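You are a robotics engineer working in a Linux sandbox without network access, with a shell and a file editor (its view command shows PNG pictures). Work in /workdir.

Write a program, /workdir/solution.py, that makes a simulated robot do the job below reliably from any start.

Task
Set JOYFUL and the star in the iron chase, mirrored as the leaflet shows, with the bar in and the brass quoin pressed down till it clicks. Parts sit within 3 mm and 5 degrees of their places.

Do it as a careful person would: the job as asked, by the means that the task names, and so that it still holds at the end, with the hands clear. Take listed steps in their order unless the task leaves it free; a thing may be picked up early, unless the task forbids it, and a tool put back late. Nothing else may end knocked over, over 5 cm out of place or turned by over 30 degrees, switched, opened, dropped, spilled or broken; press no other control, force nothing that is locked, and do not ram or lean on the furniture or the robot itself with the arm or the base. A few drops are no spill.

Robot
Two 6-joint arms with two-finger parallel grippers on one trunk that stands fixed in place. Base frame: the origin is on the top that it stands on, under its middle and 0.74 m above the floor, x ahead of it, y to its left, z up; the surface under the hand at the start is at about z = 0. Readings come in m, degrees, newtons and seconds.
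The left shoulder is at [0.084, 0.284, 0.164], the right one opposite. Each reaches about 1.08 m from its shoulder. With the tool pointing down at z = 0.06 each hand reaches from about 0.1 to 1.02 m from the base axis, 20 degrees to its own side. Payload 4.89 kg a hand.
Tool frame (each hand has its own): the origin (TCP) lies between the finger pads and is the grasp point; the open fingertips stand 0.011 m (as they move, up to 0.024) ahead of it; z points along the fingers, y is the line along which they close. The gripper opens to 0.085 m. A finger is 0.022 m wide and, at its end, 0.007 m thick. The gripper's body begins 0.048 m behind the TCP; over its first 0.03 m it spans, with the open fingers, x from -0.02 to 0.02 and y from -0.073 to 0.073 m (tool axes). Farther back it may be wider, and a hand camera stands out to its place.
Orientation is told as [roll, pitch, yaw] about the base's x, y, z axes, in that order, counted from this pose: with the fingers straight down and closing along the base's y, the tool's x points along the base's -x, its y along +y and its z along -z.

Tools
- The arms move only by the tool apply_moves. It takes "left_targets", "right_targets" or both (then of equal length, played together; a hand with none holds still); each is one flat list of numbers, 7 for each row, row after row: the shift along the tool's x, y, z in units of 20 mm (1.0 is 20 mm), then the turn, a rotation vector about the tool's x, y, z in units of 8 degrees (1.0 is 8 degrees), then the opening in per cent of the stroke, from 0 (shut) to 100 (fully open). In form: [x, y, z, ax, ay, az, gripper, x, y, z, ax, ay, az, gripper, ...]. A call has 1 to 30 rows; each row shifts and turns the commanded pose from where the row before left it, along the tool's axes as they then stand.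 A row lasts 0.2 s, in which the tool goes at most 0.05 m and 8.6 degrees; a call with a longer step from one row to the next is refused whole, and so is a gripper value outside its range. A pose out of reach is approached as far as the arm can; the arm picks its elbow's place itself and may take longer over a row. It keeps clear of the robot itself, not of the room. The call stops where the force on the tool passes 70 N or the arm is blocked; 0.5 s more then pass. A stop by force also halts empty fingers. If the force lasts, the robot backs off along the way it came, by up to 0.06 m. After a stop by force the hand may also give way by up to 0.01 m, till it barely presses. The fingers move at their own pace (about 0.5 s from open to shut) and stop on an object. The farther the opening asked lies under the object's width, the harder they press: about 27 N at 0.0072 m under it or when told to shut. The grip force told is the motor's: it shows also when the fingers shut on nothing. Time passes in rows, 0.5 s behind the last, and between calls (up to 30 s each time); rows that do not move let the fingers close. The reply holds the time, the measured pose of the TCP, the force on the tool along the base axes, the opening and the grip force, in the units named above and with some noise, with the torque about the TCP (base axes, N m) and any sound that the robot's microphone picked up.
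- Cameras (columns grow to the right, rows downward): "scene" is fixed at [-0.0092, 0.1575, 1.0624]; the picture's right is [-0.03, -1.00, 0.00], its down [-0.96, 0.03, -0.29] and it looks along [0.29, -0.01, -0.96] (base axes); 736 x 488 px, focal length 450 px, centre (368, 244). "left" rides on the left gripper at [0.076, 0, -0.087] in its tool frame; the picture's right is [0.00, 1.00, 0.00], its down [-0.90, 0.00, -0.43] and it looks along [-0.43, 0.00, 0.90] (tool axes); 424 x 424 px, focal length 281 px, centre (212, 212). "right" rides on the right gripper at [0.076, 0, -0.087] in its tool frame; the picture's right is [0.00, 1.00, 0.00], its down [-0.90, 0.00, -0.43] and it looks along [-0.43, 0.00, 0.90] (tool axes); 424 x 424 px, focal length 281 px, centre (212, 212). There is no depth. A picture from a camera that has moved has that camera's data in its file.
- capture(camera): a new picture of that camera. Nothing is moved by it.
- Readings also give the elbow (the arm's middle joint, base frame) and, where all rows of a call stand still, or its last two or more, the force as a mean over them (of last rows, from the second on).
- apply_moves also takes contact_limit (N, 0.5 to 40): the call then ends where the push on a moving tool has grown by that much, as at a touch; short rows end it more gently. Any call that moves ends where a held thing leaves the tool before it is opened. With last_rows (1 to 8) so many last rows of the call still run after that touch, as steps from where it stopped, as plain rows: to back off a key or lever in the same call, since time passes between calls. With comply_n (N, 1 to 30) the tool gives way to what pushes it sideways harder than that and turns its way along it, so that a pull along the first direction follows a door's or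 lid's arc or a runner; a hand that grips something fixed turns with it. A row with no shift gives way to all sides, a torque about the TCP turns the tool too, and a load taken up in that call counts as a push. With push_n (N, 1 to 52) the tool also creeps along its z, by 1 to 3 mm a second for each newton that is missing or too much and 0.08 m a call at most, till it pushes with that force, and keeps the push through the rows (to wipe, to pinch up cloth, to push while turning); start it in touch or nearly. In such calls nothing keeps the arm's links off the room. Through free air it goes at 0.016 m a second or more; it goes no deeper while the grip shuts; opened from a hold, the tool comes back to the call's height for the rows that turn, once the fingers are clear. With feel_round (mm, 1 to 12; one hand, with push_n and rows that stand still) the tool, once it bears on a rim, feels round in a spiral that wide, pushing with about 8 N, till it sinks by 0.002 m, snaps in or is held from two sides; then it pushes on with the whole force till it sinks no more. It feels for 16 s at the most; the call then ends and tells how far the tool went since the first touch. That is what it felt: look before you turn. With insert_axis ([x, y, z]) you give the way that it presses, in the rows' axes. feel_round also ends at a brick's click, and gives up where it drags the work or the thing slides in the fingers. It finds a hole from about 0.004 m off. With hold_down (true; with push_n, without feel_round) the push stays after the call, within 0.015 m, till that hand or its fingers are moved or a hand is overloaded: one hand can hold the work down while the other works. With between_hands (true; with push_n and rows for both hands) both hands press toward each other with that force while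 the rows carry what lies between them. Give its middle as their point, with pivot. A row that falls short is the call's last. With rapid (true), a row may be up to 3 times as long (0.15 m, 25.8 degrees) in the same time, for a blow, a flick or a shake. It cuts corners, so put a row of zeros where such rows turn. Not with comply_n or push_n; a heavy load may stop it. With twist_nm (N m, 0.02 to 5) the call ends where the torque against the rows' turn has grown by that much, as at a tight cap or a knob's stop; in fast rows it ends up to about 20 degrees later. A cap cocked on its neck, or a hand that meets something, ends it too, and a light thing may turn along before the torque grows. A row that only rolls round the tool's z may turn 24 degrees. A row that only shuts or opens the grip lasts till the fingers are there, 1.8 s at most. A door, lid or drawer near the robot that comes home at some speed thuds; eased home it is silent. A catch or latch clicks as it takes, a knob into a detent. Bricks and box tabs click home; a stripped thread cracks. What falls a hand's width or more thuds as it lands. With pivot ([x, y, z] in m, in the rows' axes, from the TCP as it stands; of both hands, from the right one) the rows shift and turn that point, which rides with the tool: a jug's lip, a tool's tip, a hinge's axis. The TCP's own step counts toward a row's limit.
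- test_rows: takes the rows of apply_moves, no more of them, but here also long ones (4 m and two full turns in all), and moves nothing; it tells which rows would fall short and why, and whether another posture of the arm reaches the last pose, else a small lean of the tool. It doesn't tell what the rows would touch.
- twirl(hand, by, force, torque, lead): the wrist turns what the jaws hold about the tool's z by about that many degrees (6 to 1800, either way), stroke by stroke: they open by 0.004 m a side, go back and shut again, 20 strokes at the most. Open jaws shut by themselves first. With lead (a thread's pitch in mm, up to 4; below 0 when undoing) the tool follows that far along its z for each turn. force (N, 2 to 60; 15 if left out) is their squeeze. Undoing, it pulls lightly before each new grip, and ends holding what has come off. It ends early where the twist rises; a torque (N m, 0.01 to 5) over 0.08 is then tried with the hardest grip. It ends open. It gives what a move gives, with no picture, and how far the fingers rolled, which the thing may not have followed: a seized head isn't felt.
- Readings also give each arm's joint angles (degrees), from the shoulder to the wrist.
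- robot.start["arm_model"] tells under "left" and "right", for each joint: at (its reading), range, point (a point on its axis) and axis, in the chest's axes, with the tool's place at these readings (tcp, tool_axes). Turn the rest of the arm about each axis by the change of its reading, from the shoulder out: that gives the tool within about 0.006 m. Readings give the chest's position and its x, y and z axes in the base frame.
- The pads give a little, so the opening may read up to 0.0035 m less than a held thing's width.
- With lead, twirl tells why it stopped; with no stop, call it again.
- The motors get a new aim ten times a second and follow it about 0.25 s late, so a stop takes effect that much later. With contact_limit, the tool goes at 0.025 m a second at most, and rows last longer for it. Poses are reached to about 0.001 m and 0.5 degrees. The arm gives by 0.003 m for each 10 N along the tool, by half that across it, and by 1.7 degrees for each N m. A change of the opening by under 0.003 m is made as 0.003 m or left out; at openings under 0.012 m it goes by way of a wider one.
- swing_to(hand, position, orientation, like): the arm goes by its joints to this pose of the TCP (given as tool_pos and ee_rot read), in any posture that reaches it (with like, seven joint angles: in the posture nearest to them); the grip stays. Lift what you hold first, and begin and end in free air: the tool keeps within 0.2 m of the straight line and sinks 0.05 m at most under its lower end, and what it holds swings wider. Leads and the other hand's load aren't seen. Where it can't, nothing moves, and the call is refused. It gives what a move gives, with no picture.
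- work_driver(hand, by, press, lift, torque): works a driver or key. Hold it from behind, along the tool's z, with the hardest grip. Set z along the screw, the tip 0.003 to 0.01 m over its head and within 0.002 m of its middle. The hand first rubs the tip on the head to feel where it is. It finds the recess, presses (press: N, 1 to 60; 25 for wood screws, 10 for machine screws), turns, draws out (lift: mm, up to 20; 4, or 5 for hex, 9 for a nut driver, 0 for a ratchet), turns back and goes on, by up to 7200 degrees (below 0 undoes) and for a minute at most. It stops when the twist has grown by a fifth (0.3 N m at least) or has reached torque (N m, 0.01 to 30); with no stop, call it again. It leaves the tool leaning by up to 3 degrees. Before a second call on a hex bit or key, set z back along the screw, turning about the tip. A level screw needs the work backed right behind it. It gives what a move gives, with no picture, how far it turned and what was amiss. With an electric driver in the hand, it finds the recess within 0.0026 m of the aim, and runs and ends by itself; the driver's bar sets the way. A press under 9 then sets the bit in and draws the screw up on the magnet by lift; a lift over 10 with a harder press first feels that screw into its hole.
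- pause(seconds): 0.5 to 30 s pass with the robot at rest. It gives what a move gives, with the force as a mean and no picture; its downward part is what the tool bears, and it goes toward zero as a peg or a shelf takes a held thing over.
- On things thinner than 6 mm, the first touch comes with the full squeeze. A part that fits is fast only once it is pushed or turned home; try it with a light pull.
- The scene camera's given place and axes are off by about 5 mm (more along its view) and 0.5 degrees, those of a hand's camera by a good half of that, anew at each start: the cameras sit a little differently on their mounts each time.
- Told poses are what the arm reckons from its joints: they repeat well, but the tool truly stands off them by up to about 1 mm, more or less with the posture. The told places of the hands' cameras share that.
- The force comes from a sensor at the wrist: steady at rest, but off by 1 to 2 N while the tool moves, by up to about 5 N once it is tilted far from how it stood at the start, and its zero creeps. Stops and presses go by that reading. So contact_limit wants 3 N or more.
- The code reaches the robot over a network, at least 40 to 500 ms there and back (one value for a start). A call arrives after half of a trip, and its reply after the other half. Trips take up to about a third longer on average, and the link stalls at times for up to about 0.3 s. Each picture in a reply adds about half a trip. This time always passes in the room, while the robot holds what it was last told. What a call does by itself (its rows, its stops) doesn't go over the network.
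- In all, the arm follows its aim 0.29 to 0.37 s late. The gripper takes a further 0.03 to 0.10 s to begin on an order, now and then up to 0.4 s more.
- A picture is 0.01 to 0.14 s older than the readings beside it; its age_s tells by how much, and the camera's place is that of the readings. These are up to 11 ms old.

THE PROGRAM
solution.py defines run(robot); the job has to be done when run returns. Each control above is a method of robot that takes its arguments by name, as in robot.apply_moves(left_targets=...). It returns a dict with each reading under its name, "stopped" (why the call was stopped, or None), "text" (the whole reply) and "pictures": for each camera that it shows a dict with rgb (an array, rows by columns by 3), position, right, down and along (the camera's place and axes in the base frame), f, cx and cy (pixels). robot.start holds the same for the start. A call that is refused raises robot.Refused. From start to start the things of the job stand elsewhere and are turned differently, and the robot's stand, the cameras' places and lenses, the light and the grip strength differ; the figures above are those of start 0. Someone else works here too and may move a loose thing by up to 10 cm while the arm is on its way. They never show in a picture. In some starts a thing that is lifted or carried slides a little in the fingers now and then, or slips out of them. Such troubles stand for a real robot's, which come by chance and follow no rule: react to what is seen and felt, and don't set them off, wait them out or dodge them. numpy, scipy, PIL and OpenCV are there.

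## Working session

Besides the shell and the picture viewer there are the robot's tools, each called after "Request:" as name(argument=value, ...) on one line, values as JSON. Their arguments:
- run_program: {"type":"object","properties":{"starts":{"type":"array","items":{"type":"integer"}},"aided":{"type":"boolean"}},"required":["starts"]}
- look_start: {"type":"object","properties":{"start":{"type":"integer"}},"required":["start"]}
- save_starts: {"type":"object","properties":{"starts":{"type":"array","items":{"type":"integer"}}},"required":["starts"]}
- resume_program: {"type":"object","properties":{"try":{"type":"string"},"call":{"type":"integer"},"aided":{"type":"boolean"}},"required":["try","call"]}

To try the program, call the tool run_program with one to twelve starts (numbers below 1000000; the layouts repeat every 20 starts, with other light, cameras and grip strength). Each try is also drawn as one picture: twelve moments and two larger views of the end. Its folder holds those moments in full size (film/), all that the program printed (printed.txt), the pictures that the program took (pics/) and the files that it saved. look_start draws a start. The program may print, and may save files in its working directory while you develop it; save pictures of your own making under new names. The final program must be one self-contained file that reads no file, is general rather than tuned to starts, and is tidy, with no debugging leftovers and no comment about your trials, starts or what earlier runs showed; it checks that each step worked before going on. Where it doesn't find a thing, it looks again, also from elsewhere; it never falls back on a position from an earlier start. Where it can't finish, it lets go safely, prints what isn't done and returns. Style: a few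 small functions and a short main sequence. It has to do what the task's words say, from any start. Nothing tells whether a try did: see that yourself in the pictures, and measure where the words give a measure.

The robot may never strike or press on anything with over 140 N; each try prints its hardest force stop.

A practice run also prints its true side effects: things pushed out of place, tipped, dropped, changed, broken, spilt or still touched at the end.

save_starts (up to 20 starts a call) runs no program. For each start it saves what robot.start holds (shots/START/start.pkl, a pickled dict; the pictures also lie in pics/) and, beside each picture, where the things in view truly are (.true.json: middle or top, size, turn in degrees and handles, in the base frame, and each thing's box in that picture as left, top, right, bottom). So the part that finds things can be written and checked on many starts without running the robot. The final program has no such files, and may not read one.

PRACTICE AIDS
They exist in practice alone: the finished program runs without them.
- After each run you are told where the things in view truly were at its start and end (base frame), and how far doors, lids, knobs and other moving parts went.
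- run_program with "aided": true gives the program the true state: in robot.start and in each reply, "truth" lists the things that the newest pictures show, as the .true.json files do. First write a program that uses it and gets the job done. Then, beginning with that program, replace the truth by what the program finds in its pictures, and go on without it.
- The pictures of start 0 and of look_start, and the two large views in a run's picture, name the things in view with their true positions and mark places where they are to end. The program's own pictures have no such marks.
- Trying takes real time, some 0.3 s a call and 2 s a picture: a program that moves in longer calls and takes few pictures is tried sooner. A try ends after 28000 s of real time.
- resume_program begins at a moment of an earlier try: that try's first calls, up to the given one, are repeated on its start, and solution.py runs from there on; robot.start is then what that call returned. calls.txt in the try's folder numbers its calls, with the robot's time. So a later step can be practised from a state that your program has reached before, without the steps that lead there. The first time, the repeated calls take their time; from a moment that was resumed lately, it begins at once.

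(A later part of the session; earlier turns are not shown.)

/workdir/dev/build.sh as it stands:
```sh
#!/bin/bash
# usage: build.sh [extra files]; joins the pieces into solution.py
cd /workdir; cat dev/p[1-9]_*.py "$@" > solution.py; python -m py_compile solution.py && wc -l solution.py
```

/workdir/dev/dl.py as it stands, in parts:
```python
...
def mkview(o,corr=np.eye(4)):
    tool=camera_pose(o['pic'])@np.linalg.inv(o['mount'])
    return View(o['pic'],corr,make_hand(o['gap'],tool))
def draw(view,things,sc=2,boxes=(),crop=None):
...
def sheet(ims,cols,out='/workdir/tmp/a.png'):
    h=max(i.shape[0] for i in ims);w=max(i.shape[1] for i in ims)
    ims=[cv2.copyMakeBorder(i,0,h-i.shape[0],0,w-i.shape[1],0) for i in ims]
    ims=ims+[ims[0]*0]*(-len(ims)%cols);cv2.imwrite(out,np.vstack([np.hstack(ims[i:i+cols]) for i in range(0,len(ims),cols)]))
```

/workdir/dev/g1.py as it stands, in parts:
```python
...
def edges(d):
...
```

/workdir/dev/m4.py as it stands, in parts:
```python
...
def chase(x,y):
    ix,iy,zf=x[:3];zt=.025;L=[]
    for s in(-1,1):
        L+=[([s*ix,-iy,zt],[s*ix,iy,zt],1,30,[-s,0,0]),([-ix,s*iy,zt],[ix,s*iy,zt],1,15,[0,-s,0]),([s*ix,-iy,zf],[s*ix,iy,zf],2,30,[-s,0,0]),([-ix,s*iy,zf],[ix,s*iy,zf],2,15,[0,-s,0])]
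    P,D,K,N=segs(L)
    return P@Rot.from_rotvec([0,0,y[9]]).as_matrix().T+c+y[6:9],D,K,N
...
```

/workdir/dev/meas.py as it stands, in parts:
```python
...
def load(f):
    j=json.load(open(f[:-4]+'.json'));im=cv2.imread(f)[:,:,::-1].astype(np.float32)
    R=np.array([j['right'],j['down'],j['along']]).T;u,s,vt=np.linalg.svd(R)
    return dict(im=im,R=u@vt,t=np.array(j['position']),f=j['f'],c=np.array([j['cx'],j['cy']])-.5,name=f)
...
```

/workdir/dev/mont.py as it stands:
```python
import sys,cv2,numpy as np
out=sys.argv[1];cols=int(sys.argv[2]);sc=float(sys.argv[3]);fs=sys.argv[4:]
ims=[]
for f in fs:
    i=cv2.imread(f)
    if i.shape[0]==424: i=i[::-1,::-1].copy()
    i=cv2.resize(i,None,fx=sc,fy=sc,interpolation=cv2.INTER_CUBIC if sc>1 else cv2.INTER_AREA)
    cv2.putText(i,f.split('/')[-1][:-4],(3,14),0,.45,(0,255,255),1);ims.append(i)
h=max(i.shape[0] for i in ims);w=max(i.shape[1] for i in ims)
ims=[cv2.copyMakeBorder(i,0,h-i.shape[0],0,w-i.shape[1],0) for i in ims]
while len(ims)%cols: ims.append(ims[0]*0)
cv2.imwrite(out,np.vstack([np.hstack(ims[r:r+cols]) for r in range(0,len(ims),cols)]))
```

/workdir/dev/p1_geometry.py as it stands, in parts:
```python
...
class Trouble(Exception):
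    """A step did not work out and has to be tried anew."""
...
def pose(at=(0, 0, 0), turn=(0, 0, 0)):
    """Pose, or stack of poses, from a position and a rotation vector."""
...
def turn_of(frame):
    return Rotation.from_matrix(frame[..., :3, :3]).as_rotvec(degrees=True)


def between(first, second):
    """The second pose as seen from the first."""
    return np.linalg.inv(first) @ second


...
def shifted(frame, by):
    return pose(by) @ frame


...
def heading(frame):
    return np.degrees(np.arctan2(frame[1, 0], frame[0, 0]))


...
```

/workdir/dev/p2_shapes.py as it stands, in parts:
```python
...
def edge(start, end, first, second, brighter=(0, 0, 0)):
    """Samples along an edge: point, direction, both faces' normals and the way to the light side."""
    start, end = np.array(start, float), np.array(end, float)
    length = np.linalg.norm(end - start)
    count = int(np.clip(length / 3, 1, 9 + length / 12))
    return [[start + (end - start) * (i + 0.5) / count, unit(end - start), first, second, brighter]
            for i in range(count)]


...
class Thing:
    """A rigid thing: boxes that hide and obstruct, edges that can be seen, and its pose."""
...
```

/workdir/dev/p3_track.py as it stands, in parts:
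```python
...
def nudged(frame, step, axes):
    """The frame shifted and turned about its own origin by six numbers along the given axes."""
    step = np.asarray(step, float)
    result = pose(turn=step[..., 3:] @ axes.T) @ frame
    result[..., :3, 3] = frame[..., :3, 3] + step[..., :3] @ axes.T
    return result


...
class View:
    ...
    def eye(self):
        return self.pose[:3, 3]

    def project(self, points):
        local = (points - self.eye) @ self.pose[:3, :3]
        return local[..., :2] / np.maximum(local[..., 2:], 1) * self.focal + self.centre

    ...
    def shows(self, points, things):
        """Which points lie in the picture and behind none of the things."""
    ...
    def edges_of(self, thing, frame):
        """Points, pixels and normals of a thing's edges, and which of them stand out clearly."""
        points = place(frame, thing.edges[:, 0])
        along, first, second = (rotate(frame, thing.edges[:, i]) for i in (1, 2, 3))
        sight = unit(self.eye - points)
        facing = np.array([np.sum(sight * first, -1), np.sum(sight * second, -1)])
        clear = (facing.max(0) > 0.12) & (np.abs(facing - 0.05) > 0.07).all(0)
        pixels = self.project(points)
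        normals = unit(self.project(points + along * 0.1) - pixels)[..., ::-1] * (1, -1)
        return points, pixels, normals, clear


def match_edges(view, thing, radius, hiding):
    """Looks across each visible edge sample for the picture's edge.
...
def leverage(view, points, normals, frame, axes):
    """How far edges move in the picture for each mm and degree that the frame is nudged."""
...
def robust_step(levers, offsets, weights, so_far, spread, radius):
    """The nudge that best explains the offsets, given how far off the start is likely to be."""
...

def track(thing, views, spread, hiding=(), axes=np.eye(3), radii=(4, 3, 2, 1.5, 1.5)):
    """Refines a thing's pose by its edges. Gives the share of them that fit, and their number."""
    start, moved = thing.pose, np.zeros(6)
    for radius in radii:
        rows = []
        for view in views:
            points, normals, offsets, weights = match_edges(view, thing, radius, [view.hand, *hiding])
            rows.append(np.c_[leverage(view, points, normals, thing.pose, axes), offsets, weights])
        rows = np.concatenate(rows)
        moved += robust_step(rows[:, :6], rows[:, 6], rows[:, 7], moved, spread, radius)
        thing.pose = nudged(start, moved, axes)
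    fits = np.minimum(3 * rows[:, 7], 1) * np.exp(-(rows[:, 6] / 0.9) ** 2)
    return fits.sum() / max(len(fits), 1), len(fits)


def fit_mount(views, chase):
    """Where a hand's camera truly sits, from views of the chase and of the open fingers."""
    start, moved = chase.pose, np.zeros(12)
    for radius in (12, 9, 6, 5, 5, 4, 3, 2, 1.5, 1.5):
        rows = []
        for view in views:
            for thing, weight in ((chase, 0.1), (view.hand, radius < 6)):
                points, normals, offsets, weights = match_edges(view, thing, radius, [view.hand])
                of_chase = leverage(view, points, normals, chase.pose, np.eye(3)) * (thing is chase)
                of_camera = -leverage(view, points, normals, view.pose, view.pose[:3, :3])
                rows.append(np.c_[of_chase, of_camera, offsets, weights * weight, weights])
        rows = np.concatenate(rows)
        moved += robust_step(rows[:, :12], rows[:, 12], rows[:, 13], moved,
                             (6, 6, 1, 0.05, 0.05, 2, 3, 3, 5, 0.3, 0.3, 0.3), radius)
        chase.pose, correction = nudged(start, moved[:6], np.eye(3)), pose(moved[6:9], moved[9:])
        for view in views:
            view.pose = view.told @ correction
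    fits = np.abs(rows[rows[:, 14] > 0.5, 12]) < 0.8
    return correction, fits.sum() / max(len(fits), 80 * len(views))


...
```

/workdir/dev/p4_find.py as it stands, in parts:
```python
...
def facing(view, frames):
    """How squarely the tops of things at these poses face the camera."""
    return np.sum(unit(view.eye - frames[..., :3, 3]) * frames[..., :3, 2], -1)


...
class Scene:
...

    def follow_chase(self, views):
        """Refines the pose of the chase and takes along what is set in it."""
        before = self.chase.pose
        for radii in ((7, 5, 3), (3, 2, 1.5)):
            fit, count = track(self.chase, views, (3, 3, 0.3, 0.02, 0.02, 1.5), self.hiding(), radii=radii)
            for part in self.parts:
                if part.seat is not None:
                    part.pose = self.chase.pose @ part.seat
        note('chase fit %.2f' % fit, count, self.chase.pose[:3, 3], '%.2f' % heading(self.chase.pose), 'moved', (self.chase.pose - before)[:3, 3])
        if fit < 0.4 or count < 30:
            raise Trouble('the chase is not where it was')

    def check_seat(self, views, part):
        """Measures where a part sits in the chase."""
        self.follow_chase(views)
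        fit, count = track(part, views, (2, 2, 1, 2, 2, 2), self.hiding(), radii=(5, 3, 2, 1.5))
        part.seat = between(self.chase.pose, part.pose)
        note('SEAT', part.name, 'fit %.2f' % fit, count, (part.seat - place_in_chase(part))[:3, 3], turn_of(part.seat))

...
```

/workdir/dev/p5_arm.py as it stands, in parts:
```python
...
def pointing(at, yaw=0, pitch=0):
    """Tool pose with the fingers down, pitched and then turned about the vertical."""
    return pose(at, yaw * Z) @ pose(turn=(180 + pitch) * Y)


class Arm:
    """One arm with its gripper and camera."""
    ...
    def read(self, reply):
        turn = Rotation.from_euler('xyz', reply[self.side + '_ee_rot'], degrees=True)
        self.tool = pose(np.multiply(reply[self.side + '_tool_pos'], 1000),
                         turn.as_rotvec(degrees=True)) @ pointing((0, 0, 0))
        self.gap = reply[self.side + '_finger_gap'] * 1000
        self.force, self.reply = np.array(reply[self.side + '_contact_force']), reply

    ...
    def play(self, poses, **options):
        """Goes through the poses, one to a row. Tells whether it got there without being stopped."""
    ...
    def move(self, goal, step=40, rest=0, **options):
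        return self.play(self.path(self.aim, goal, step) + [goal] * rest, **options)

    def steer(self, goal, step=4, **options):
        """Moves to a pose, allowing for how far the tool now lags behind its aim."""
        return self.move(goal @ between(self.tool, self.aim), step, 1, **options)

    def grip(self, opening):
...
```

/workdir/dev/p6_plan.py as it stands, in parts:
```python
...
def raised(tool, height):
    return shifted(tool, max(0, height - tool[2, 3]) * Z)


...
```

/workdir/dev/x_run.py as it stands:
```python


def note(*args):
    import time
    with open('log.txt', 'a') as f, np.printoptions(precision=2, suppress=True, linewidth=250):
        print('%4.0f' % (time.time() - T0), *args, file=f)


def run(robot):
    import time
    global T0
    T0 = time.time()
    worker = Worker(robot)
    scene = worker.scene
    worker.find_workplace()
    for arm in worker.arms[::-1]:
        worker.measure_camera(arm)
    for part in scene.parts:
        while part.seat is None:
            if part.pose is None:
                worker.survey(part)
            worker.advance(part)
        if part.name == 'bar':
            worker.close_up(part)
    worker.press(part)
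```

View /workdir/tmp/a.png

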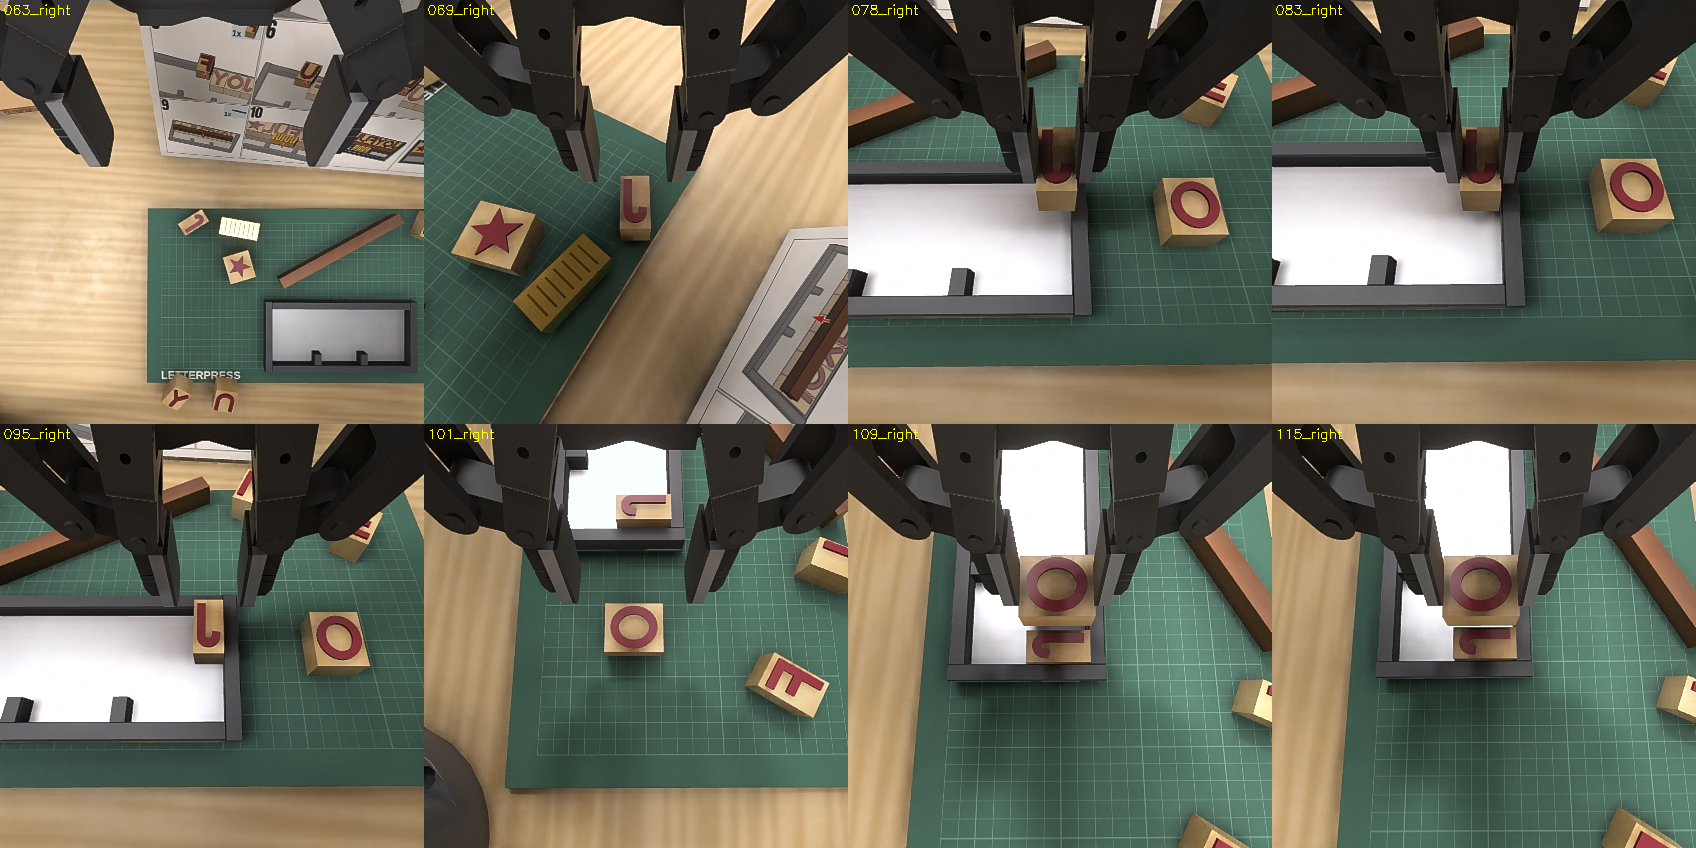

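```bash
cd /workdir && export OMP_NUM_THREADS=1 && cat >> dev/dl.py <<'E'
def runview(run,name,corr=np.eye(4),gap=85):
    f=f'/workdir/runs/{run}/pics/{name}';j=json.load(open(f+'.json'));pic=dict(j);pic['rgb']=cv2.imread(f+'.png')[:,:,::-1]
    return pic
E
cat runs/010_start1/pics/109_right.json; python - <<'E'
import cv2,numpy as np
a=cv2.imread('/workdir/runs/010_start1/pics/109_right.png')[::-1,::-1][110:280,80:280]
b=cv2.imread('/workdir/runs/010_start1/pics/083_right.png')[::-1,::-1][160:330,80:280]
im=np.hstack([a,b]);im=(255*(im/255.)**.6).astype('u1')
cv2.imwrite('/workdir/tmp/a.png',cv2.resize(im,None,fx=4,fy=4,interpolation=cv2.INTER_CUBIC))
E
```

```text
{"position": [0.2324, -0.2299, 0.1876], "right": [-1.0, 0.0014, -0.0015], "down": [0.0011, 0.9827, 0.1849], "along": [0.0017, 0.1849, -0.9827], "f": 280.9, "cx": 212.0, "cy": 212.0, "age_s": 0.121}
```

View /workdir/tmp/a.png

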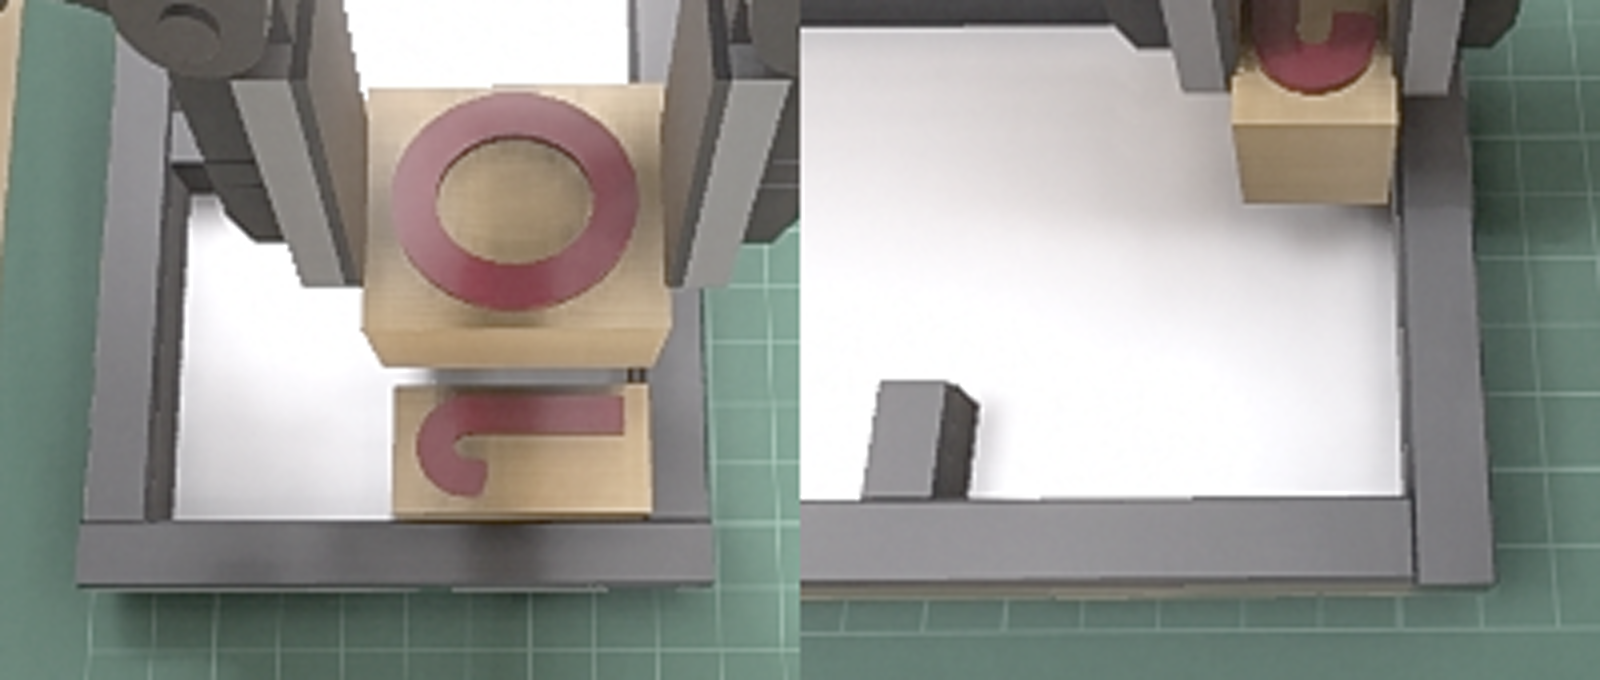

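```bash
cd /workdir && export OMP_NUM_THREADS=1 && python - <<'E'
s=open('dev/p3_track.py').read()
s=s.replace('''        clear = (facing.max(0) > 0.12) & (np.abs(facing - 0.05) > 0.07).all(0)
''','''        clear = np.where(thing.edges[:, 4].any(1), facing[0] > 0,
                         (facing.max(0) > 0.12) & (np.abs(facing - 0.05) > 0.07).all(0))
''')
a=s.index("def track(");b=s.index("def fit_mount")
s=s[:a]+'''def track(thing, views, spread, hiding=(), axes=np.eye(3), radii=(4, 3, 2, 1.5, 1.5), riders=()):
    """Refines a thing's pose by its edges and by those of the things that ride along with it.

    Gives the share of the edges that fit, and their number.
    """
    start, moved = thing.pose, np.zeros(6)
    for radius in radii:
        rows = []
        for view, each in product(views, [thing, *riders]):
            points, normals, offsets, weights = match_edges(view, each, radius, [view.hand, *hiding])
            rows.append(np.c_[leverage(view, points, normals, thing.pose, axes), offsets, weights])
        rows = np.concatenate(rows)
        moved += robust_step(rows[:, :6], rows[:, 6], rows[:, 7], moved, spread, radius)
        before, thing.pose = thing.pose, nudged(start, moved, axes)
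        for rider in riders:
            rider.pose = thing.pose @ between(before, rider.pose)
    fits = np.minimum(3 * rows[:, 7], 1) * np.exp(-(rows[:, 6] / 0.9) ** 2)
    return fits.sum() / max(len(fits), 1), len(fits)


'''+s[b:]
s=s.replace("((chase, 0.1), (view.hand, radius < 6))","((chase, 0.06), (view.hand, radius < 6))")
open('dev/p3_track.py','w').write(s)
s=open('dev/p2_shapes.py').read()
s=s.replace("count = int(np.clip(length / 3, 1, 9 + length / 12))","count = int(np.clip(length / 3, 1, 18 + length / 12))")
open('dev/p2_shapes.py','w').write(s)
s=open('dev/p4_find.py').read()
a=s.index("    def follow_chase");b=s.index("    def check_seat")
s=s[:a]+'''    def follow_chase(self, views):
        """Refines the pose of the chase, and then the seats of the parts that are set in it."""
        before, hiding = self.chase.pose, self.hiding()
        riders = [part for part in self.parts if part.seat is not None]
        fit, count = track(self.chase, views, (1.5, 1.5, 0.3, 0.02, 0.02, 1), hiding,
                           radii=(6, 4, 3, 2, 1.5), riders=riders)
        note('chase fit %.2f' % fit, count, self.chase.pose[:3, 3], '%.2f' % heading(self.chase.pose), 'moved', (self.chase.pose - before)[:3, 3])
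        if fit < 0.4 or count < 30:
            raise Trouble('the chase is not where it was')
        for part in riders:
            fit, count = track(part, views, (0.3, 0.3, 0.1, 0.1, 0.1, 0.3), hiding, radii=(2, 1.5))
            if fit > 0.5 and count > 25:
                part.seat = between(self.chase.pose, part.pose)
            part.pose = self.chase.pose @ part.seat

'''+s[b:]
open('dev/p4_find.py','w').write(s)
s=open('dev/p5_arm.py').read()
s=s.replace('''        return self.move(goal @ between(self.tool, self.aim), step, 1, **options)
''','''        lag = between(self.tool, self.aim)
        return self.move(goal @ pose(lag[:3, 3], turn_of(lag) / 2), step, 1, **options)
''')
open('dev/p5_arm.py','w').write(s)
E
bash dev/build.sh dev/x_run.py
```

```text
1337 solution.py
```

Request:
run_program(starts=[1])

```text
start 1: the program crashed; ended at 172 s after 120 calls; force stops 0; side effects: none; picture: runs/011_start1/film.png
truly, at the start (base frame, m): letter j block middle [0.366, 0.07, 0.02], turned 32.0 degrees; letter o block middle [0.227, -0.286, 0.02], turned -90.0 degrees; letter y block middle [0.139, 0.092, 0.018], turned -123.0 degrees; letter f block middle [0.322, -0.321, 0.02], turned 59.0 degrees; letter u block middle [0.135, 0.029, 0.017], turned 80.0 degrees; letter l block middle [0.362, -0.242, 0.02], turned 66.0 degrees; star block middle [0.308, 0.01, 0.02], turned 107.0 degrees; spacing bar middle [0.329, -0.125, 0.017], turned -61.0 degrees; brass quoin middle [0.358, 0.01, 0.019], turned 80.0 degrees; greeting in type leaflet middle [0.538, -0.1, 0.133], turned -95.0 degrees; envelope pack middle [0.57, 0.365, 0.01], turned -83.0 degrees
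truly, at the end (base frame, m): letter j block middle [0.233, -0.207, 0.025], turned -90.0 degrees; letter o block middle [0.233, -0.182, 0.025], turned -90.0 degrees; letter y block middle [0.139, 0.092, 0.018], turned -123.0 degrees; letter f block middle [0.322, -0.321, 0.02], turned 59.0 degrees; letter u block middle [0.134, 0.028, 0.017], turned 80.0 degrees; letter l block middle [0.362, -0.242, 0.02], turned 66.0 degrees; star block middle [0.308, 0.01, 0.02], turned 107.0 degrees; spacing bar middle [0.329, -0.125, 0.017], turned -61.0 degrees; brass quoin middle [0.358, 0.01, 0.019], turned 80.0 degrees; iron chase middle [0.215, -0.125, 0.017], turned -90.0 degrees; letterpress board middle [0.265, -0.125, 0.004], turned -90.0 degrees; envelope pack middle [0.57, 0.365, 0.01], turned -83.0 degrees
Traceback (most recent call last):
  File "solution.py", line 1334, in run
    worker.advance(part)
    ~~~~~~~~~~~~~~^^^^^^
  File "solution.py", line 1255, in advance
    self.pick(part, transfer)
    ~~~~~~~~~^^^^^^^^^^^^^^^^
  File "solution.py", line 1162, in pick
    raise Trouble(f'the fingers touched something beside {part.name}')
<run_path>.Trouble: the fingers touched something beside Y
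```

```bash
cd /workdir && cat runs/011_start1/log.txt | cut -c1-220; tail -5 runs/011_start1/calls.txt | cut -c1-300; cd runs/011_start1/pics; python ../../../dev/mont.py /workdir/tmp/a.png 2 1.5 $(ls *.png | tail -1) ../film/$(ls ../film | tail -1)
```

```text
  19 mount left 0.7612293144208038 [ 215.28 -125.66   12.75] -0.10476099302306602
  30 mount right 0.8604651162790697 [ 214.93 -125.57   13.7 ] -0.2144120884665949
  37 survey J:[366.  69.  19.]122/0/0.85 O:[ 227. -287.   21.]180/0/0.82 Y:[139.  91.  18.]-36/21/0.65 F:[ 322. -323.   21.]149/0/0.88 U:[135.  27.  17.]169/18/0.64 L:[ 362. -244.   20.]156/0/0.90 star:[308.   8.  19.]-1
  41 pick J right hold [-0.    0.   27.78] lean 0 open 32.0 like 0.90 moved [-0.65  0.26  1.04] [-0.02 -0.14  0.04]
  44 gap 18.1 18.0
  49 chase fit 0.83 120 [ 214.88 -124.76   13.7 ] -0.26 moved [-0.05  0.81 -0.  ]
  49 in hand J fit 0.71 moved [-1.23  0.01  0.17] [ 0.01 -0.19 -0.06]
  50   steer [ 16.9  -80.25  39.65] err [-0.07 -0.31  0.35] [0.2  0.14 0.1 ] F [ 0.1 -0.7  0.2] None
  51   steer [ 16.9  -80.25  35.65] err [-0.07 -0.31 -0.15] [0.2  0.14 0.1 ] F [0.  0.7 0. ] None
  52   steer [ 16.9  -80.25  26.65] err [ 0.13  0.59 -0.65] [0.2  0.14 0.1 ] F [-0.2 -0.1 -0.2] None
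  52 chase fit 0.84 112 [ 214.71 -124.73   13.98] -0.17 moved [-0.18  0.03  0.29]
  53 in hand J fit 0.71 moved [-0.01 -0.01  0.02] [ 0.08 -0.01 -0.1 ]
  54   steer [ 16.6  -80.    25.65] err [-0.2   0.03  0.15] [-0.23  0.13 -0.09] F [ 0.5  0.4 -0.6] None
  54   steer [ 16.6  -80.    24.65] err [-0.4   0.23 -0.15] [-0.23  0.13 -0.09] F [ 0.5  0.1 -0.1] None
  55   steer [ 16.6  -80.    23.65] err [ 0.3  -0.52 -0.35] [ 0.27  0.14 -0.09] F [ 0.5 -0.2  0.2] None
  56   steer [ 16.6  -80.    11.85] err [-0.5  -0.33  0.75] [ 0.27  0.14 -0.09] F [-0.2  0.  -0.4] None
  57   steer [ 18.35 -81.85  11.65] err [-0.14  0.29 -0.45] [-0.23  0.13  0.01] F [ 0.2  0.9 -0.2] None
  58   steer [ 18.35 -81.85  10.95] err [-0.14  0.39  0.25] [-0.23  0.13  0.01] F [0.1 1.  0. ] None
  59   steer [ 18.35 -81.85  10.35] err [-0.24  0.18  0.55] [ 0.37  0.14 -0.09] F [-0.3  3.1  1.2] None
  61 chase fit 0.84 137 [ 214.67 -124.72   13.93] -0.27 moved [-0.03  0.   -0.06]
  61 SEAT J fit 0.90 81 [-0.11  0.33  0.23] [ 0.11 -0.9   0.08]
  64 pick O right hold [-2.5   0.   28.93] lean 15 open 50.0 like 0.81 moved [-0.25  0.71  0.65] [-0.09 -0.    0.16]
  67 gap 35.9 36.0
  70 chase fit 0.75 103 [ 214.63 -125.32   13.91] -0.47 moved [-0.04 -0.59 -0.02]
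  70 in hand O fit 0.68 moved [-0.42  0.03  0.4 ] [-0.8  -0.25 -0.47]
  71   steer [ 16.9  -55.45  39.65] err [ 1.57  0.19 -0.29] [ 0.02 -0.23 -0.19] F [ 0.5 -1.1  0.2] None
  72   steer [ 16.9  -55.45  35.65] err [-0.73  0.17  0.01] [ 0.02 -0.23 -0.19] F [ 0.  -0.5 -0.2] None
  74   steer [ 16.9  -55.45  26.65] err [-0.23  0.23  0.2 ] [-0.09  0.25  0.34] F [0.5 0.3 0.2] None
  74 chase fit 0.75 99 [ 214.36 -125.39   13.97] -0.44 moved [-0.26 -0.07  0.06]
  74 in hand O fit 0.69 moved [-0.06  0.   -0.19] [-0.59 -0.03 -0.16]
  76   steer [ 16.6  -55.45  25.65] err [ 1.16  0.41 -0.63] [-0.07 -0.26  0.11] F [ 0.6  0.8 -0.4] None
  76   steer [ 16.6  -55.45  24.65] err [0.16 0.3  0.17] [-0.07 -0.26  0.11] F [ 0.9  0.3 -0.7] None
  77   steer [ 16.6  -55.45  23.65] err [ 0.47 -0.6   0.07] [-0.07 -0.26  0.11] F [ 0.4  0.4 -0.2] None
  79   steer [ 16.6  -55.45  11.85] err [-0.74  0.29  0.37] [-0.07 -0.26  0.11] F [0.  0.  0.3] stopped in row 9 (right hand): the force on the tool changed by as much as was asked; the commanded pose now lies on the row
  80 chase fit 0.75 103 [ 214.76 -125.42   13.99] -0.40 moved [ 0.4  -0.04  0.02]
  81 in hand O fit 0.69 moved [ 0.16 -0.03 -0.05] [0.77 0.13 0.05]
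  82   steer [ 16.9  -55.45  39.65] err [1.65 0.45 0.29] [ 0.2  -0.13  0.12] F [-0.3 -0.8 -0.4] None
  83   steer [ 16.9  -55.45  35.65] err [-0.85  0.23  0.19] [ 0.2  -0.13  0.12] F [ 0.2 -0.5 -0.2] None
  84   steer [ 16.9  -55.45  26.65] err [ 0.7  -0.46 -0.57] [-0.41  0.35  0.15] F [ 0.   0.1 -0.4] None
  84 chase fit 0.78 100 [ 214.98 -125.33   14.07] -0.60 moved [0.22 0.1  0.08]
  85 in hand O fit 0.70 moved [-0.22  0.01  0.1 ] [-0.92 -0.05 -0.09]
  85   steer [ 16.6  -55.45  25.65] err [0.56 0.53 0.23] [-0.02 -0.17 -0.17] F [ 0.3 -0.1 -0.9] None
  86   steer [ 16.6  -55.45  24.65] err [-0.34  0.32  0.13] [-0.02 -0.17 -0.17] F [ 0.6 -0.6 -0.8] None
  87   steer [ 16.6  -55.45  23.65] err [-0.34  0.02  0.13] [-0.02 -0.17 -0.17] F [ 1.  -0.3 -0.5] None
  88   steer [ 16.6  -55.45  11.85] err [-0.04 -0.73  0.32] [-0.12  0.31  0.27] F [ 0.4  0.5 -0.4] None
  90   steer [ 18.35 -57.7   11.65] err [0.27 1.39 0.41] [-0.22 -0.07 -0.24] F [-0.7  0.3  2.6] None
  91   steer [ 18.35 -57.7   10.95] err [0.68 0.79 1.11] [-0.22  0.02  0.29] F [-2.   2.9  4.9] None
  92   steer [ 18.35 -57.7   10.35] err [0.53 0.49 1.51] [-0.22  0.21 -0.16] F [0.1 3.3 7.5] None
  94 chase fit 0.82 142 [ 214.44 -125.62   14.1 ] -0.10 moved [-0.55 -0.29  0.03]
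  94 SEAT O fit 0.85 79 [-0.09  0.5   1.15] [ -1.26  -1.56 179.54]
  97 pick Y right hold [ 2.5  -0.   26.55] lean 22 open 50.0 like 0.72 moved [-0.82  0.06  0.88] [ 0.89 -0.84 -0.61]
116 166.8 s apply_moves
117 167.0 s test_rows
118 170.8 s apply_moves
119 171.0 s capture
120 172.1 s apply_moves
```

View /workdir/tmp/a.png

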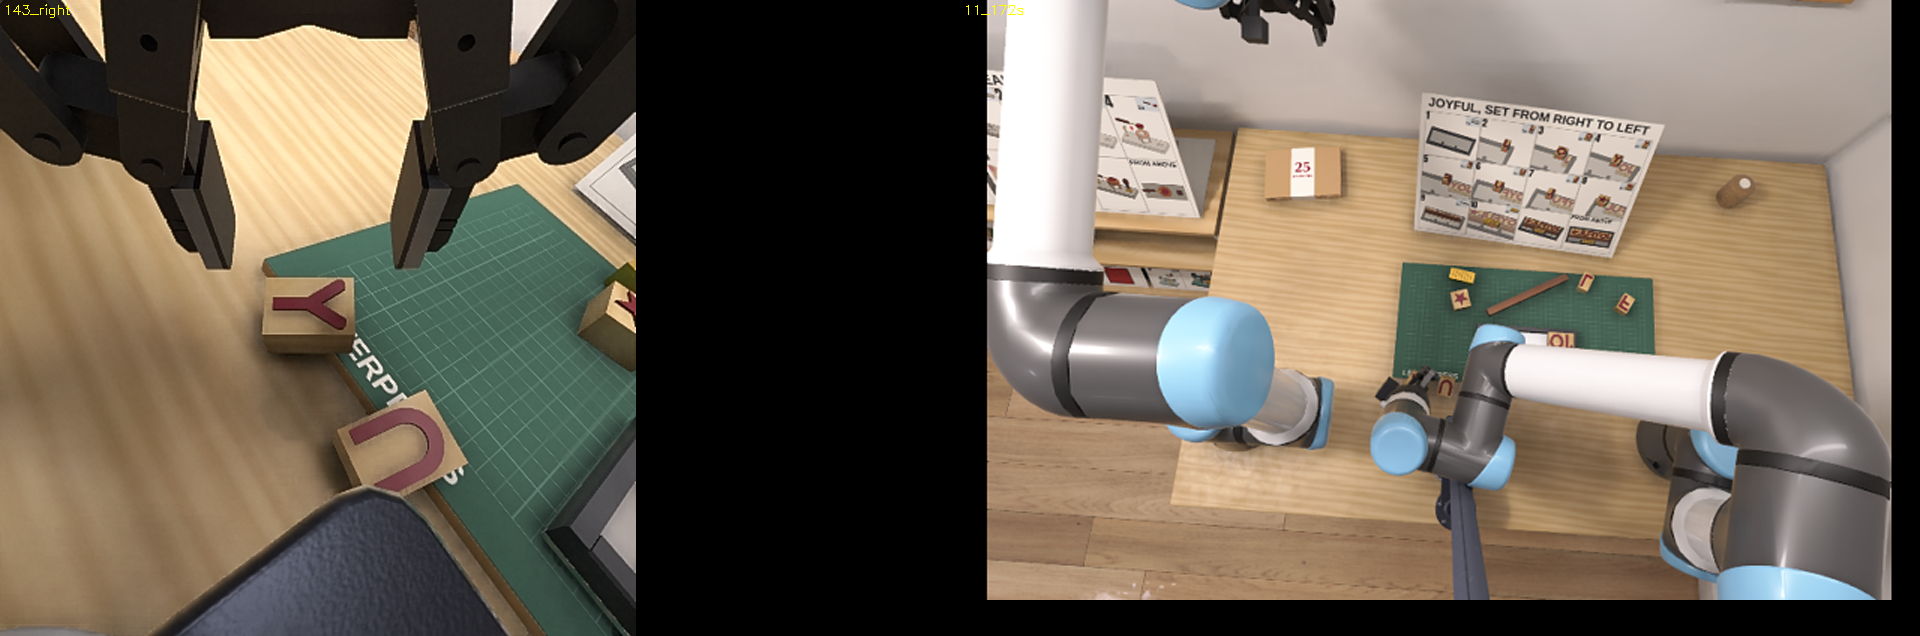

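```bash
cd /workdir && export OMP_NUM_THREADS=1 && cat runs/011_start1/pics/143_right.json; echo; cat > dev/x_exp.py <<'E'


def note(*args):
    with open('log.txt', 'a') as f, np.printoptions(precision=2, suppress=True, linewidth=250):
        print(*args, file=f)


def run(robot):
    a=Arm(robot,'right')
    note(robot.start['arm_model']['right'])
    def rep(tag):
        e=(a.tool-a.aim)[:3,3];r=turn_of(a.tool@np.linalg.inv(a.aim))
        note(tag,'z%.0f'%a.aim[2,3],e,r,a.reply['right_joint angles'])
    a.move(raised(a.aim,400));a.move(a.parking)
    top=pointing((200,-100,130),0)
    a.move(pointing((300,-100,300)));a.move(top,rest=2);rep('top')
    for i in range(8): a.move(shifted(a.aim,-1*Z),1,1);rep('down1')
    for i in range(3): a.move(shifted(a.aim,-4*Z),1,1);rep('down4')
    for d in (X,Y):
        for s in (1,-1):
            for i in range(5): a.move(shifted(a.aim,.4*s*d),1,1);rep('side%s'%(s*d))
    for i in range(4): a.move(shifted(a.aim,-1*Z),1,1);rep('down1')
    for i in range(2): a.play([a.aim]*5);rep('still')
    note(a.reply['text'])
E
bash dev/build.sh dev/x_exp.py
```

```text
{"position": [0.0451, 0.0273, 0.1508], "right": [-0.7731, 0.564, -0.2901], "down": [0.3242, 0.7445, 0.5836], "along": [0.5451, 0.3572, -0.7585], "f": 280.9, "cx": 212.0, "cy": 212.0, "age_s": 0.093}
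1336 solution.py
```

Request:
run_program(starts=[1], aided=true)

```text
start 1: the program ran to its end; ended at 57 s after 41 calls; force stops 0; side effects: none; picture: runs/012_start1/film.png
truly, at the start (base frame, m): letter j block middle [0.366, 0.07, 0.02], turned 32.0 degrees; letter o block middle [0.227, -0.286, 0.02], turned -90.0 degrees; letter y block middle [0.139, 0.092, 0.018], turned -123.0 degrees; letter f block middle [0.322, -0.321, 0.02], turned 59.0 degrees; letter u block middle [0.135, 0.029, 0.017], turned 80.0 degrees; letter l block middle [0.362, -0.242, 0.02], turned 66.0 degrees; star block middle [0.308, 0.01, 0.02], turned 107.0 degrees; spacing bar middle [0.329, -0.125, 0.017], turned -61.0 degrees; brass quoin middle [0.358, 0.01, 0.019], turned 80.0 degrees; greeting in type leaflet middle [0.538, -0.1, 0.133], turned -95.0 degrees; envelope pack middle [0.57, 0.365, 0.01], turned -83.0 degrees
truly, at the end (base frame, m): letter j block middle [0.366, 0.07, 0.02], turned 32.0 degrees; letter y block middle [0.139, 0.092, 0.018], turned -123.0 degrees; letter f block middle [0.322, -0.321, 0.02], turned 59.0 degrees; letter u block middle [0.135, 0.029, 0.017], turned 80.0 degrees; letter l block middle [0.362, -0.242, 0.02], turned 66.0 degrees; star block middle [0.308, 0.01, 0.02], turned 107.0 degrees; spacing bar middle [0.329, -0.125, 0.017], turned -61.0 degrees; brass quoin middle [0.358, 0.01, 0.019], turned 80.0 degrees; iron chase middle [0.215, -0.125, 0.017], turned -90.0 degrees; letterpress board middle [0.265, -0.125, 0.004], turned -90.0 degrees; envelope pack middle [0.57, 0.365, 0.01], turned -83.0 degrees; greeting in type leaflet middle [0.538, -0.1, 0.133], turned -95.0 degrees
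```

```bash
cd /workdir && cat $(ls -d runs/* | tail -1)/log.txt | cut -c1-900
```

```text
{'at': [9.37, 6.95, 0.0, 84.82, 91.75, 89.98, 9.36], 'range': [[-170.0, 170.0], [-95.0, 112.0], [0.0, 0.0], [2.0, 164.0], [-66.0, 273.0], [-170.0, 170.0], [-175.0, 175.0]], 'point': [[0.06, -0.42, 0.0], [0.0375, -0.2838, 0.0], [0.0375, -0.2838, 0.0], [0.1096, -0.4047, 0.4219], [0.4961, -0.3409, 0.4098], [0.4755, -0.2156, 0.4098], [0.5741, -0.1993, 0.3098]], 'axis': [[0.0, 0.0, 1.0], [-0.1628, 0.9867, 0.0], [0.0, 0.0, 0.0], [-0.1628, 0.9867, 0.0], [0.1628, -0.9867, 0.0], [-0.9867, -0.1628, 0.0003], [-0.0004, 0.0003, -1.0]], 'slides': [False, False, False, False, False, False, False], 'tcp': [0.574, -0.1993, 0.1677], 'tool_axes': [[-1.0, -0.0001, 0.0004], [-0.0001, 1.0, 0.0003], [-0.0004, 0.0003, -1.0]]}
top z130 [-0.5  0.   0. ] [-0.2  0.1 -0.2] [43.9, -15.4, 0.0, 136.3, 120.7, 90.1, 44.1]
down1 z129 [-0.4  0.4 -0.2] [-0.2  0.1 -0.2] [43.9, -15.3, 0.0, 136.4, 120.9, 90.1, 44.1]
down1 z128 [-0.2  0.3 -0.1] [-0.2  0.1 -0.2] [43.9, -15.2, 0.0, 136.5, 121.1, 90.1, 44.1]
down1 z127 [-0.1  0.1  0.2] [-0.2  0.1 -0.2] [43.9, -15.0, 0.0, 136.6, 121.3, 90.1, 44.1]
down1 z126 [-0.2  0.3 -0.2] [-0.2  0.1 -0.2] [43.9, -14.9, 0.0, 136.7, 121.5, 90.1, 44.1]
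down1 z125 [-0.2  0.5 -0.1] [-0.2  0.1 -0.2] [43.9, -14.8, 0.0, 136.8, 121.7, 90.1, 44.1]
down1 z124 [-0.2  0.  -0.2] [-0.2  0.1 -0.2] [43.9, -14.7, 0.0, 136.9, 121.9, 90.1, 44.1]
down1 z123 [-0.3  0.2 -0.2] [-0.2  0.1 -0.2] [43.9, -14.6, 0.0, 137.0, 122.1, 90.1, 44.1]
down1 z122 [-0.3  0.4 -0.2] [-0.2  0.1 -0.2] [43.9, -14.5, 0.0, 137.1, 122.4, 90.1, 44.1]
down4 z118 [ 0.   0.1 -0.3] [-0.2  0.1 -0.2] [43.9, -14.0, 0.0, 137.5, 123.2, 90.1, 44.1]
down4 z114 [0.1 0.2 0.6] [-0.2  0.1 -0.2] [43.9, -13.7, 0.0, 137.8, 123.9, 90.1, 44.1]
down4 z110 [-0.2  0.4  0.5] [-0.2  0.1 -0.2] [43.9, -13.2, 0.0, 138.2, 124.8, 90.1, 44.1]
side[1. 0. 0.] z110 [-0.6  0.4  0.6] [-0.2  0.1 -0.2] [43.9, -13.2, 0.0, 138.2, 124.8, 90.1, 44.1]
side[1. 0. 0.] z110 [0.1 0.5 0.4] [-0.2  0.1 -0.2] [43.8, -13.1, 0.0, 138.2, 124.9, 90.1, 44.0]
side[1. 0. 0.] z110 [-0.3  0.5  0.4] [-0.2  0.1 -0.2] [43.8, -13.1, 0.0, 138.2, 124.9, 90.1, 44.0]
side[1. 0. 0.] z110 [-0.7  0.5  0.4] [-0.2  0.1 -0.2] [43.8, -13.1, 0.0, 138.2, 124.9, 90.1, 44.0]
side[1. 0. 0.] z110 [-0.   0.3  0.3] [-0.2  0.1 -0.2] [43.7, -13.0, 0.0, 138.1, 124.9, 90.1, 43.9]
side[-1. -0. -0.] z110 [0.4 0.3 0.3] [-0.2  0.1 -0.2] [43.7, -13.0, 0.0, 138.1, 124.9, 90.1, 43.9]
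side[-1. -0. -0.] z110 [-0.3  0.2  0.2] [-0.2  0.1 -0.2] [43.8, -13.1, 0.0, 138.2, 124.9, 90.1, 44.0]
side[-1. -0. -0.] z110 [0.1 0.2 0.1] [-0.2  0.1 -0.2] [43.8, -13.1, 0.0, 138.2, 124.9, 90.1, 44.0]
side[-1. -0. -0.] z110 [-0.5  0.3  0.1] [-0.2  0.1 -0.2] [43.9, -13.2, 0.0, 138.3, 124.9, 90.1, 44.1]
side[-1. -0. -0.] z110 [-0.1  0.3  0.1] [-0.2  0.1 -0.2] [43.9, -13.2, 0.0, 138.3, 124.8, 90.1, 44.1]
side[0. 1. 0.] z110 [-0.1 -0.1  0.1] [-0.2  0.1 -0.2] [43.9, -13.2, 0.0, 138.3, 124.8, 90.1, 44.1]
side[0. 1. 0.] z110 [-0.1 -0.5  0.1] [-0.2  0.1 -0.2] [43.9, -13.2, 0.0, 138.3, 124.8, 90.1, 44.1]
side[0. 1. 0.] z110 [-0.2 -0.   0. ] [-0.2  0.1 -0.2] [44.1, -13.0, 0.0, 138.2, 124.9, 90.1, 44.2]
side[0. 1. 0.] z110 [-0.2 -0.4  0. ] [-0.2  0.1 -0.2] [44.1, -13.0, 0.0, 138.2, 124.9, 90.1, 44.2]
side[0. 1. 0.] z110 [-0.3  0.2  0. ] [-0.2  0.1 -0.2] [44.2, -12.9, 0.0, 138.0, 125.0, 90.1, 44.4]
side[-0. -1. -0.] z110 [-0.1 -0.2  0.2] [-0.2  0.1 -0.2] [44.1, -13.0, 0.0, 138.2, 124.9, 90.1, 44.2]
side[-0. -1. -0.] z110 [-0.1  0.2  0.2] [-0.2  0.1 -0.2] [44.1, -13.0, 0.0, 138.2, 124.9, 90.1, 44.2]
side[-0. -1. -0.] z110 [-0.1  0.6  0.2] [-0.2  0.1 -0.2] [44.1, -13.0, 0.0, 138.2, 124.9, 90.1, 44.2]
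side[-0. -1. -0.] z110 [-0.1 -0.3  0.1] [-0.2  0.1 -0.2] [43.9, -13.2, 0.0, 138.3, 124.9, 90.1, 44.1]
side[-0. -1. -0.] z110 [-0.1  0.1  0.1] [-0.2  0.1 -0.2] [43.9, -13.2, 0.0, 138.3, 124.9, 90.1, 44.1]
down1 z109 [-0.1  0.2 -0.1] [-0.2  0.1 -0.2] [43.9, -13.0, 0.0, 138.4, 125.1, 90.1, 44.1]
down1 z108 [-0.1  0.2 -0.1] [-0.2  0.1 -0.2] [43.9, -12.9, 0.0, 138.5, 125.3, 90.1, 44.1]
down1 z107 [-0.2  0.1  0. ] [-0.2  0.1 -0.2] [43.9, -12.8, 0.0, 138.6, 125.5, 90.1, 44.1]
down1 z106 [0.  0.2 0.1] [-0.2  0.1 -0.2] [43.9, -12.7, 0.0, 138.7, 125.8, 90.1, 44.1]
still z106 [0.  0.2 0.1] [-0.2  0.1 -0.2] [43.9, -12.7, 0.0, 138.7, 125.8, 90.1, 44.1]
still z106 [0.  0.2 0.1] [-0.2  0.1 -0.2] [43.9, -12.7, 0.0, 138.7, 125.8, 90.1, 44.1]
time: 56.8
left_tool_pos: [0.5763, 0.314, 0.2799]
left_ee_rot: [0.0, 0.0, 0.0]
left_contact_force: [0.5, -0.5, 0.0]
left_mean force: [0.32, -0.06, -0.08]
left_wrist_torque: [0.07, 0.06, 0.0]
left_finger_gap: 0.0853
left_grip_force: 0.1
left_joint angles: [-3.1, 3.2, 0.0, 96.6, 99.7, 90.0, -3.1]
left_elbow: [0.0839, 0.414, 0.588]
right_tool_pos: [0.2, -0.0998, 0.1061]
right_ee_rot: [-0.2, 0.1, -0.2]
right_contact_force: [-0.3, 0.5, -0.3]
right_mean force: [-0.35, 0.25, -0.28]
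right_wrist_torque: [-0.07, -0.03, 0.0]
right_finger_gap: 0.0853
right_grip_force: 0.0
right_joint angles: [43.9, -12.7, 0.0, 138.7, 125.8, 90.1, 44.1]
right_elbow: [-0.0119, -0.4799, 0.5791]
right joints allow a turn about the tool's z of: [130.0, -210.0]
chest position: [-0.0002, 0.0, 0.1641]
chest axes: [[1.0, 0.0, 0.0], [0.0, 1.0, 0.0], [0.0, 0.0, 1.0]]
```

```bash
cd /workdir && export OMP_NUM_THREADS=1 && cat > dev/t7.py <<'E'
from dl import *
ims=[]
a=cv2.imread('runs/011_start1/pics/006_scene.png')[300:488,360:560];ims.append(cv2.resize(a,None,fx=3,fy=3,interpolation=cv2.INTER_CUBIC))
post=Thing('post',[[(-30,-26,0),(66,26,115)]],at=np.eye(4))
c=[]
for f in sorted(glob.glob('runs/00[89]_start*/views.pkl')):
    for o in pickle.load(open(f,'rb')):
        v=mkview(o)
        if v.shows(np.array([[40.,0,60]]),[v.hand])[0]:c.append((np.linalg.norm(v.project(np.array([40.,0,60]))-212),f,o['tag'],v))
c.sort(key=lambda x:x[0])
for d,f,t,v in c[:5]:
    print(d,f,t,v.eye);ims.append(draw(v,[],sc=1.4,boxes=[post]))
sheet(ims,3)
E
python dev/t7.py
```

```text
172.17115158686246 runs/008_start6/views.pkl top [241.4 -74.7 417.9]
172.30909286674085 runs/008_start6/views.pkl top [241.  -75.3 418. ]
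205.0961226506831 runs/008_start6/views.pkl survey [222.1  96.2 347.6]
```

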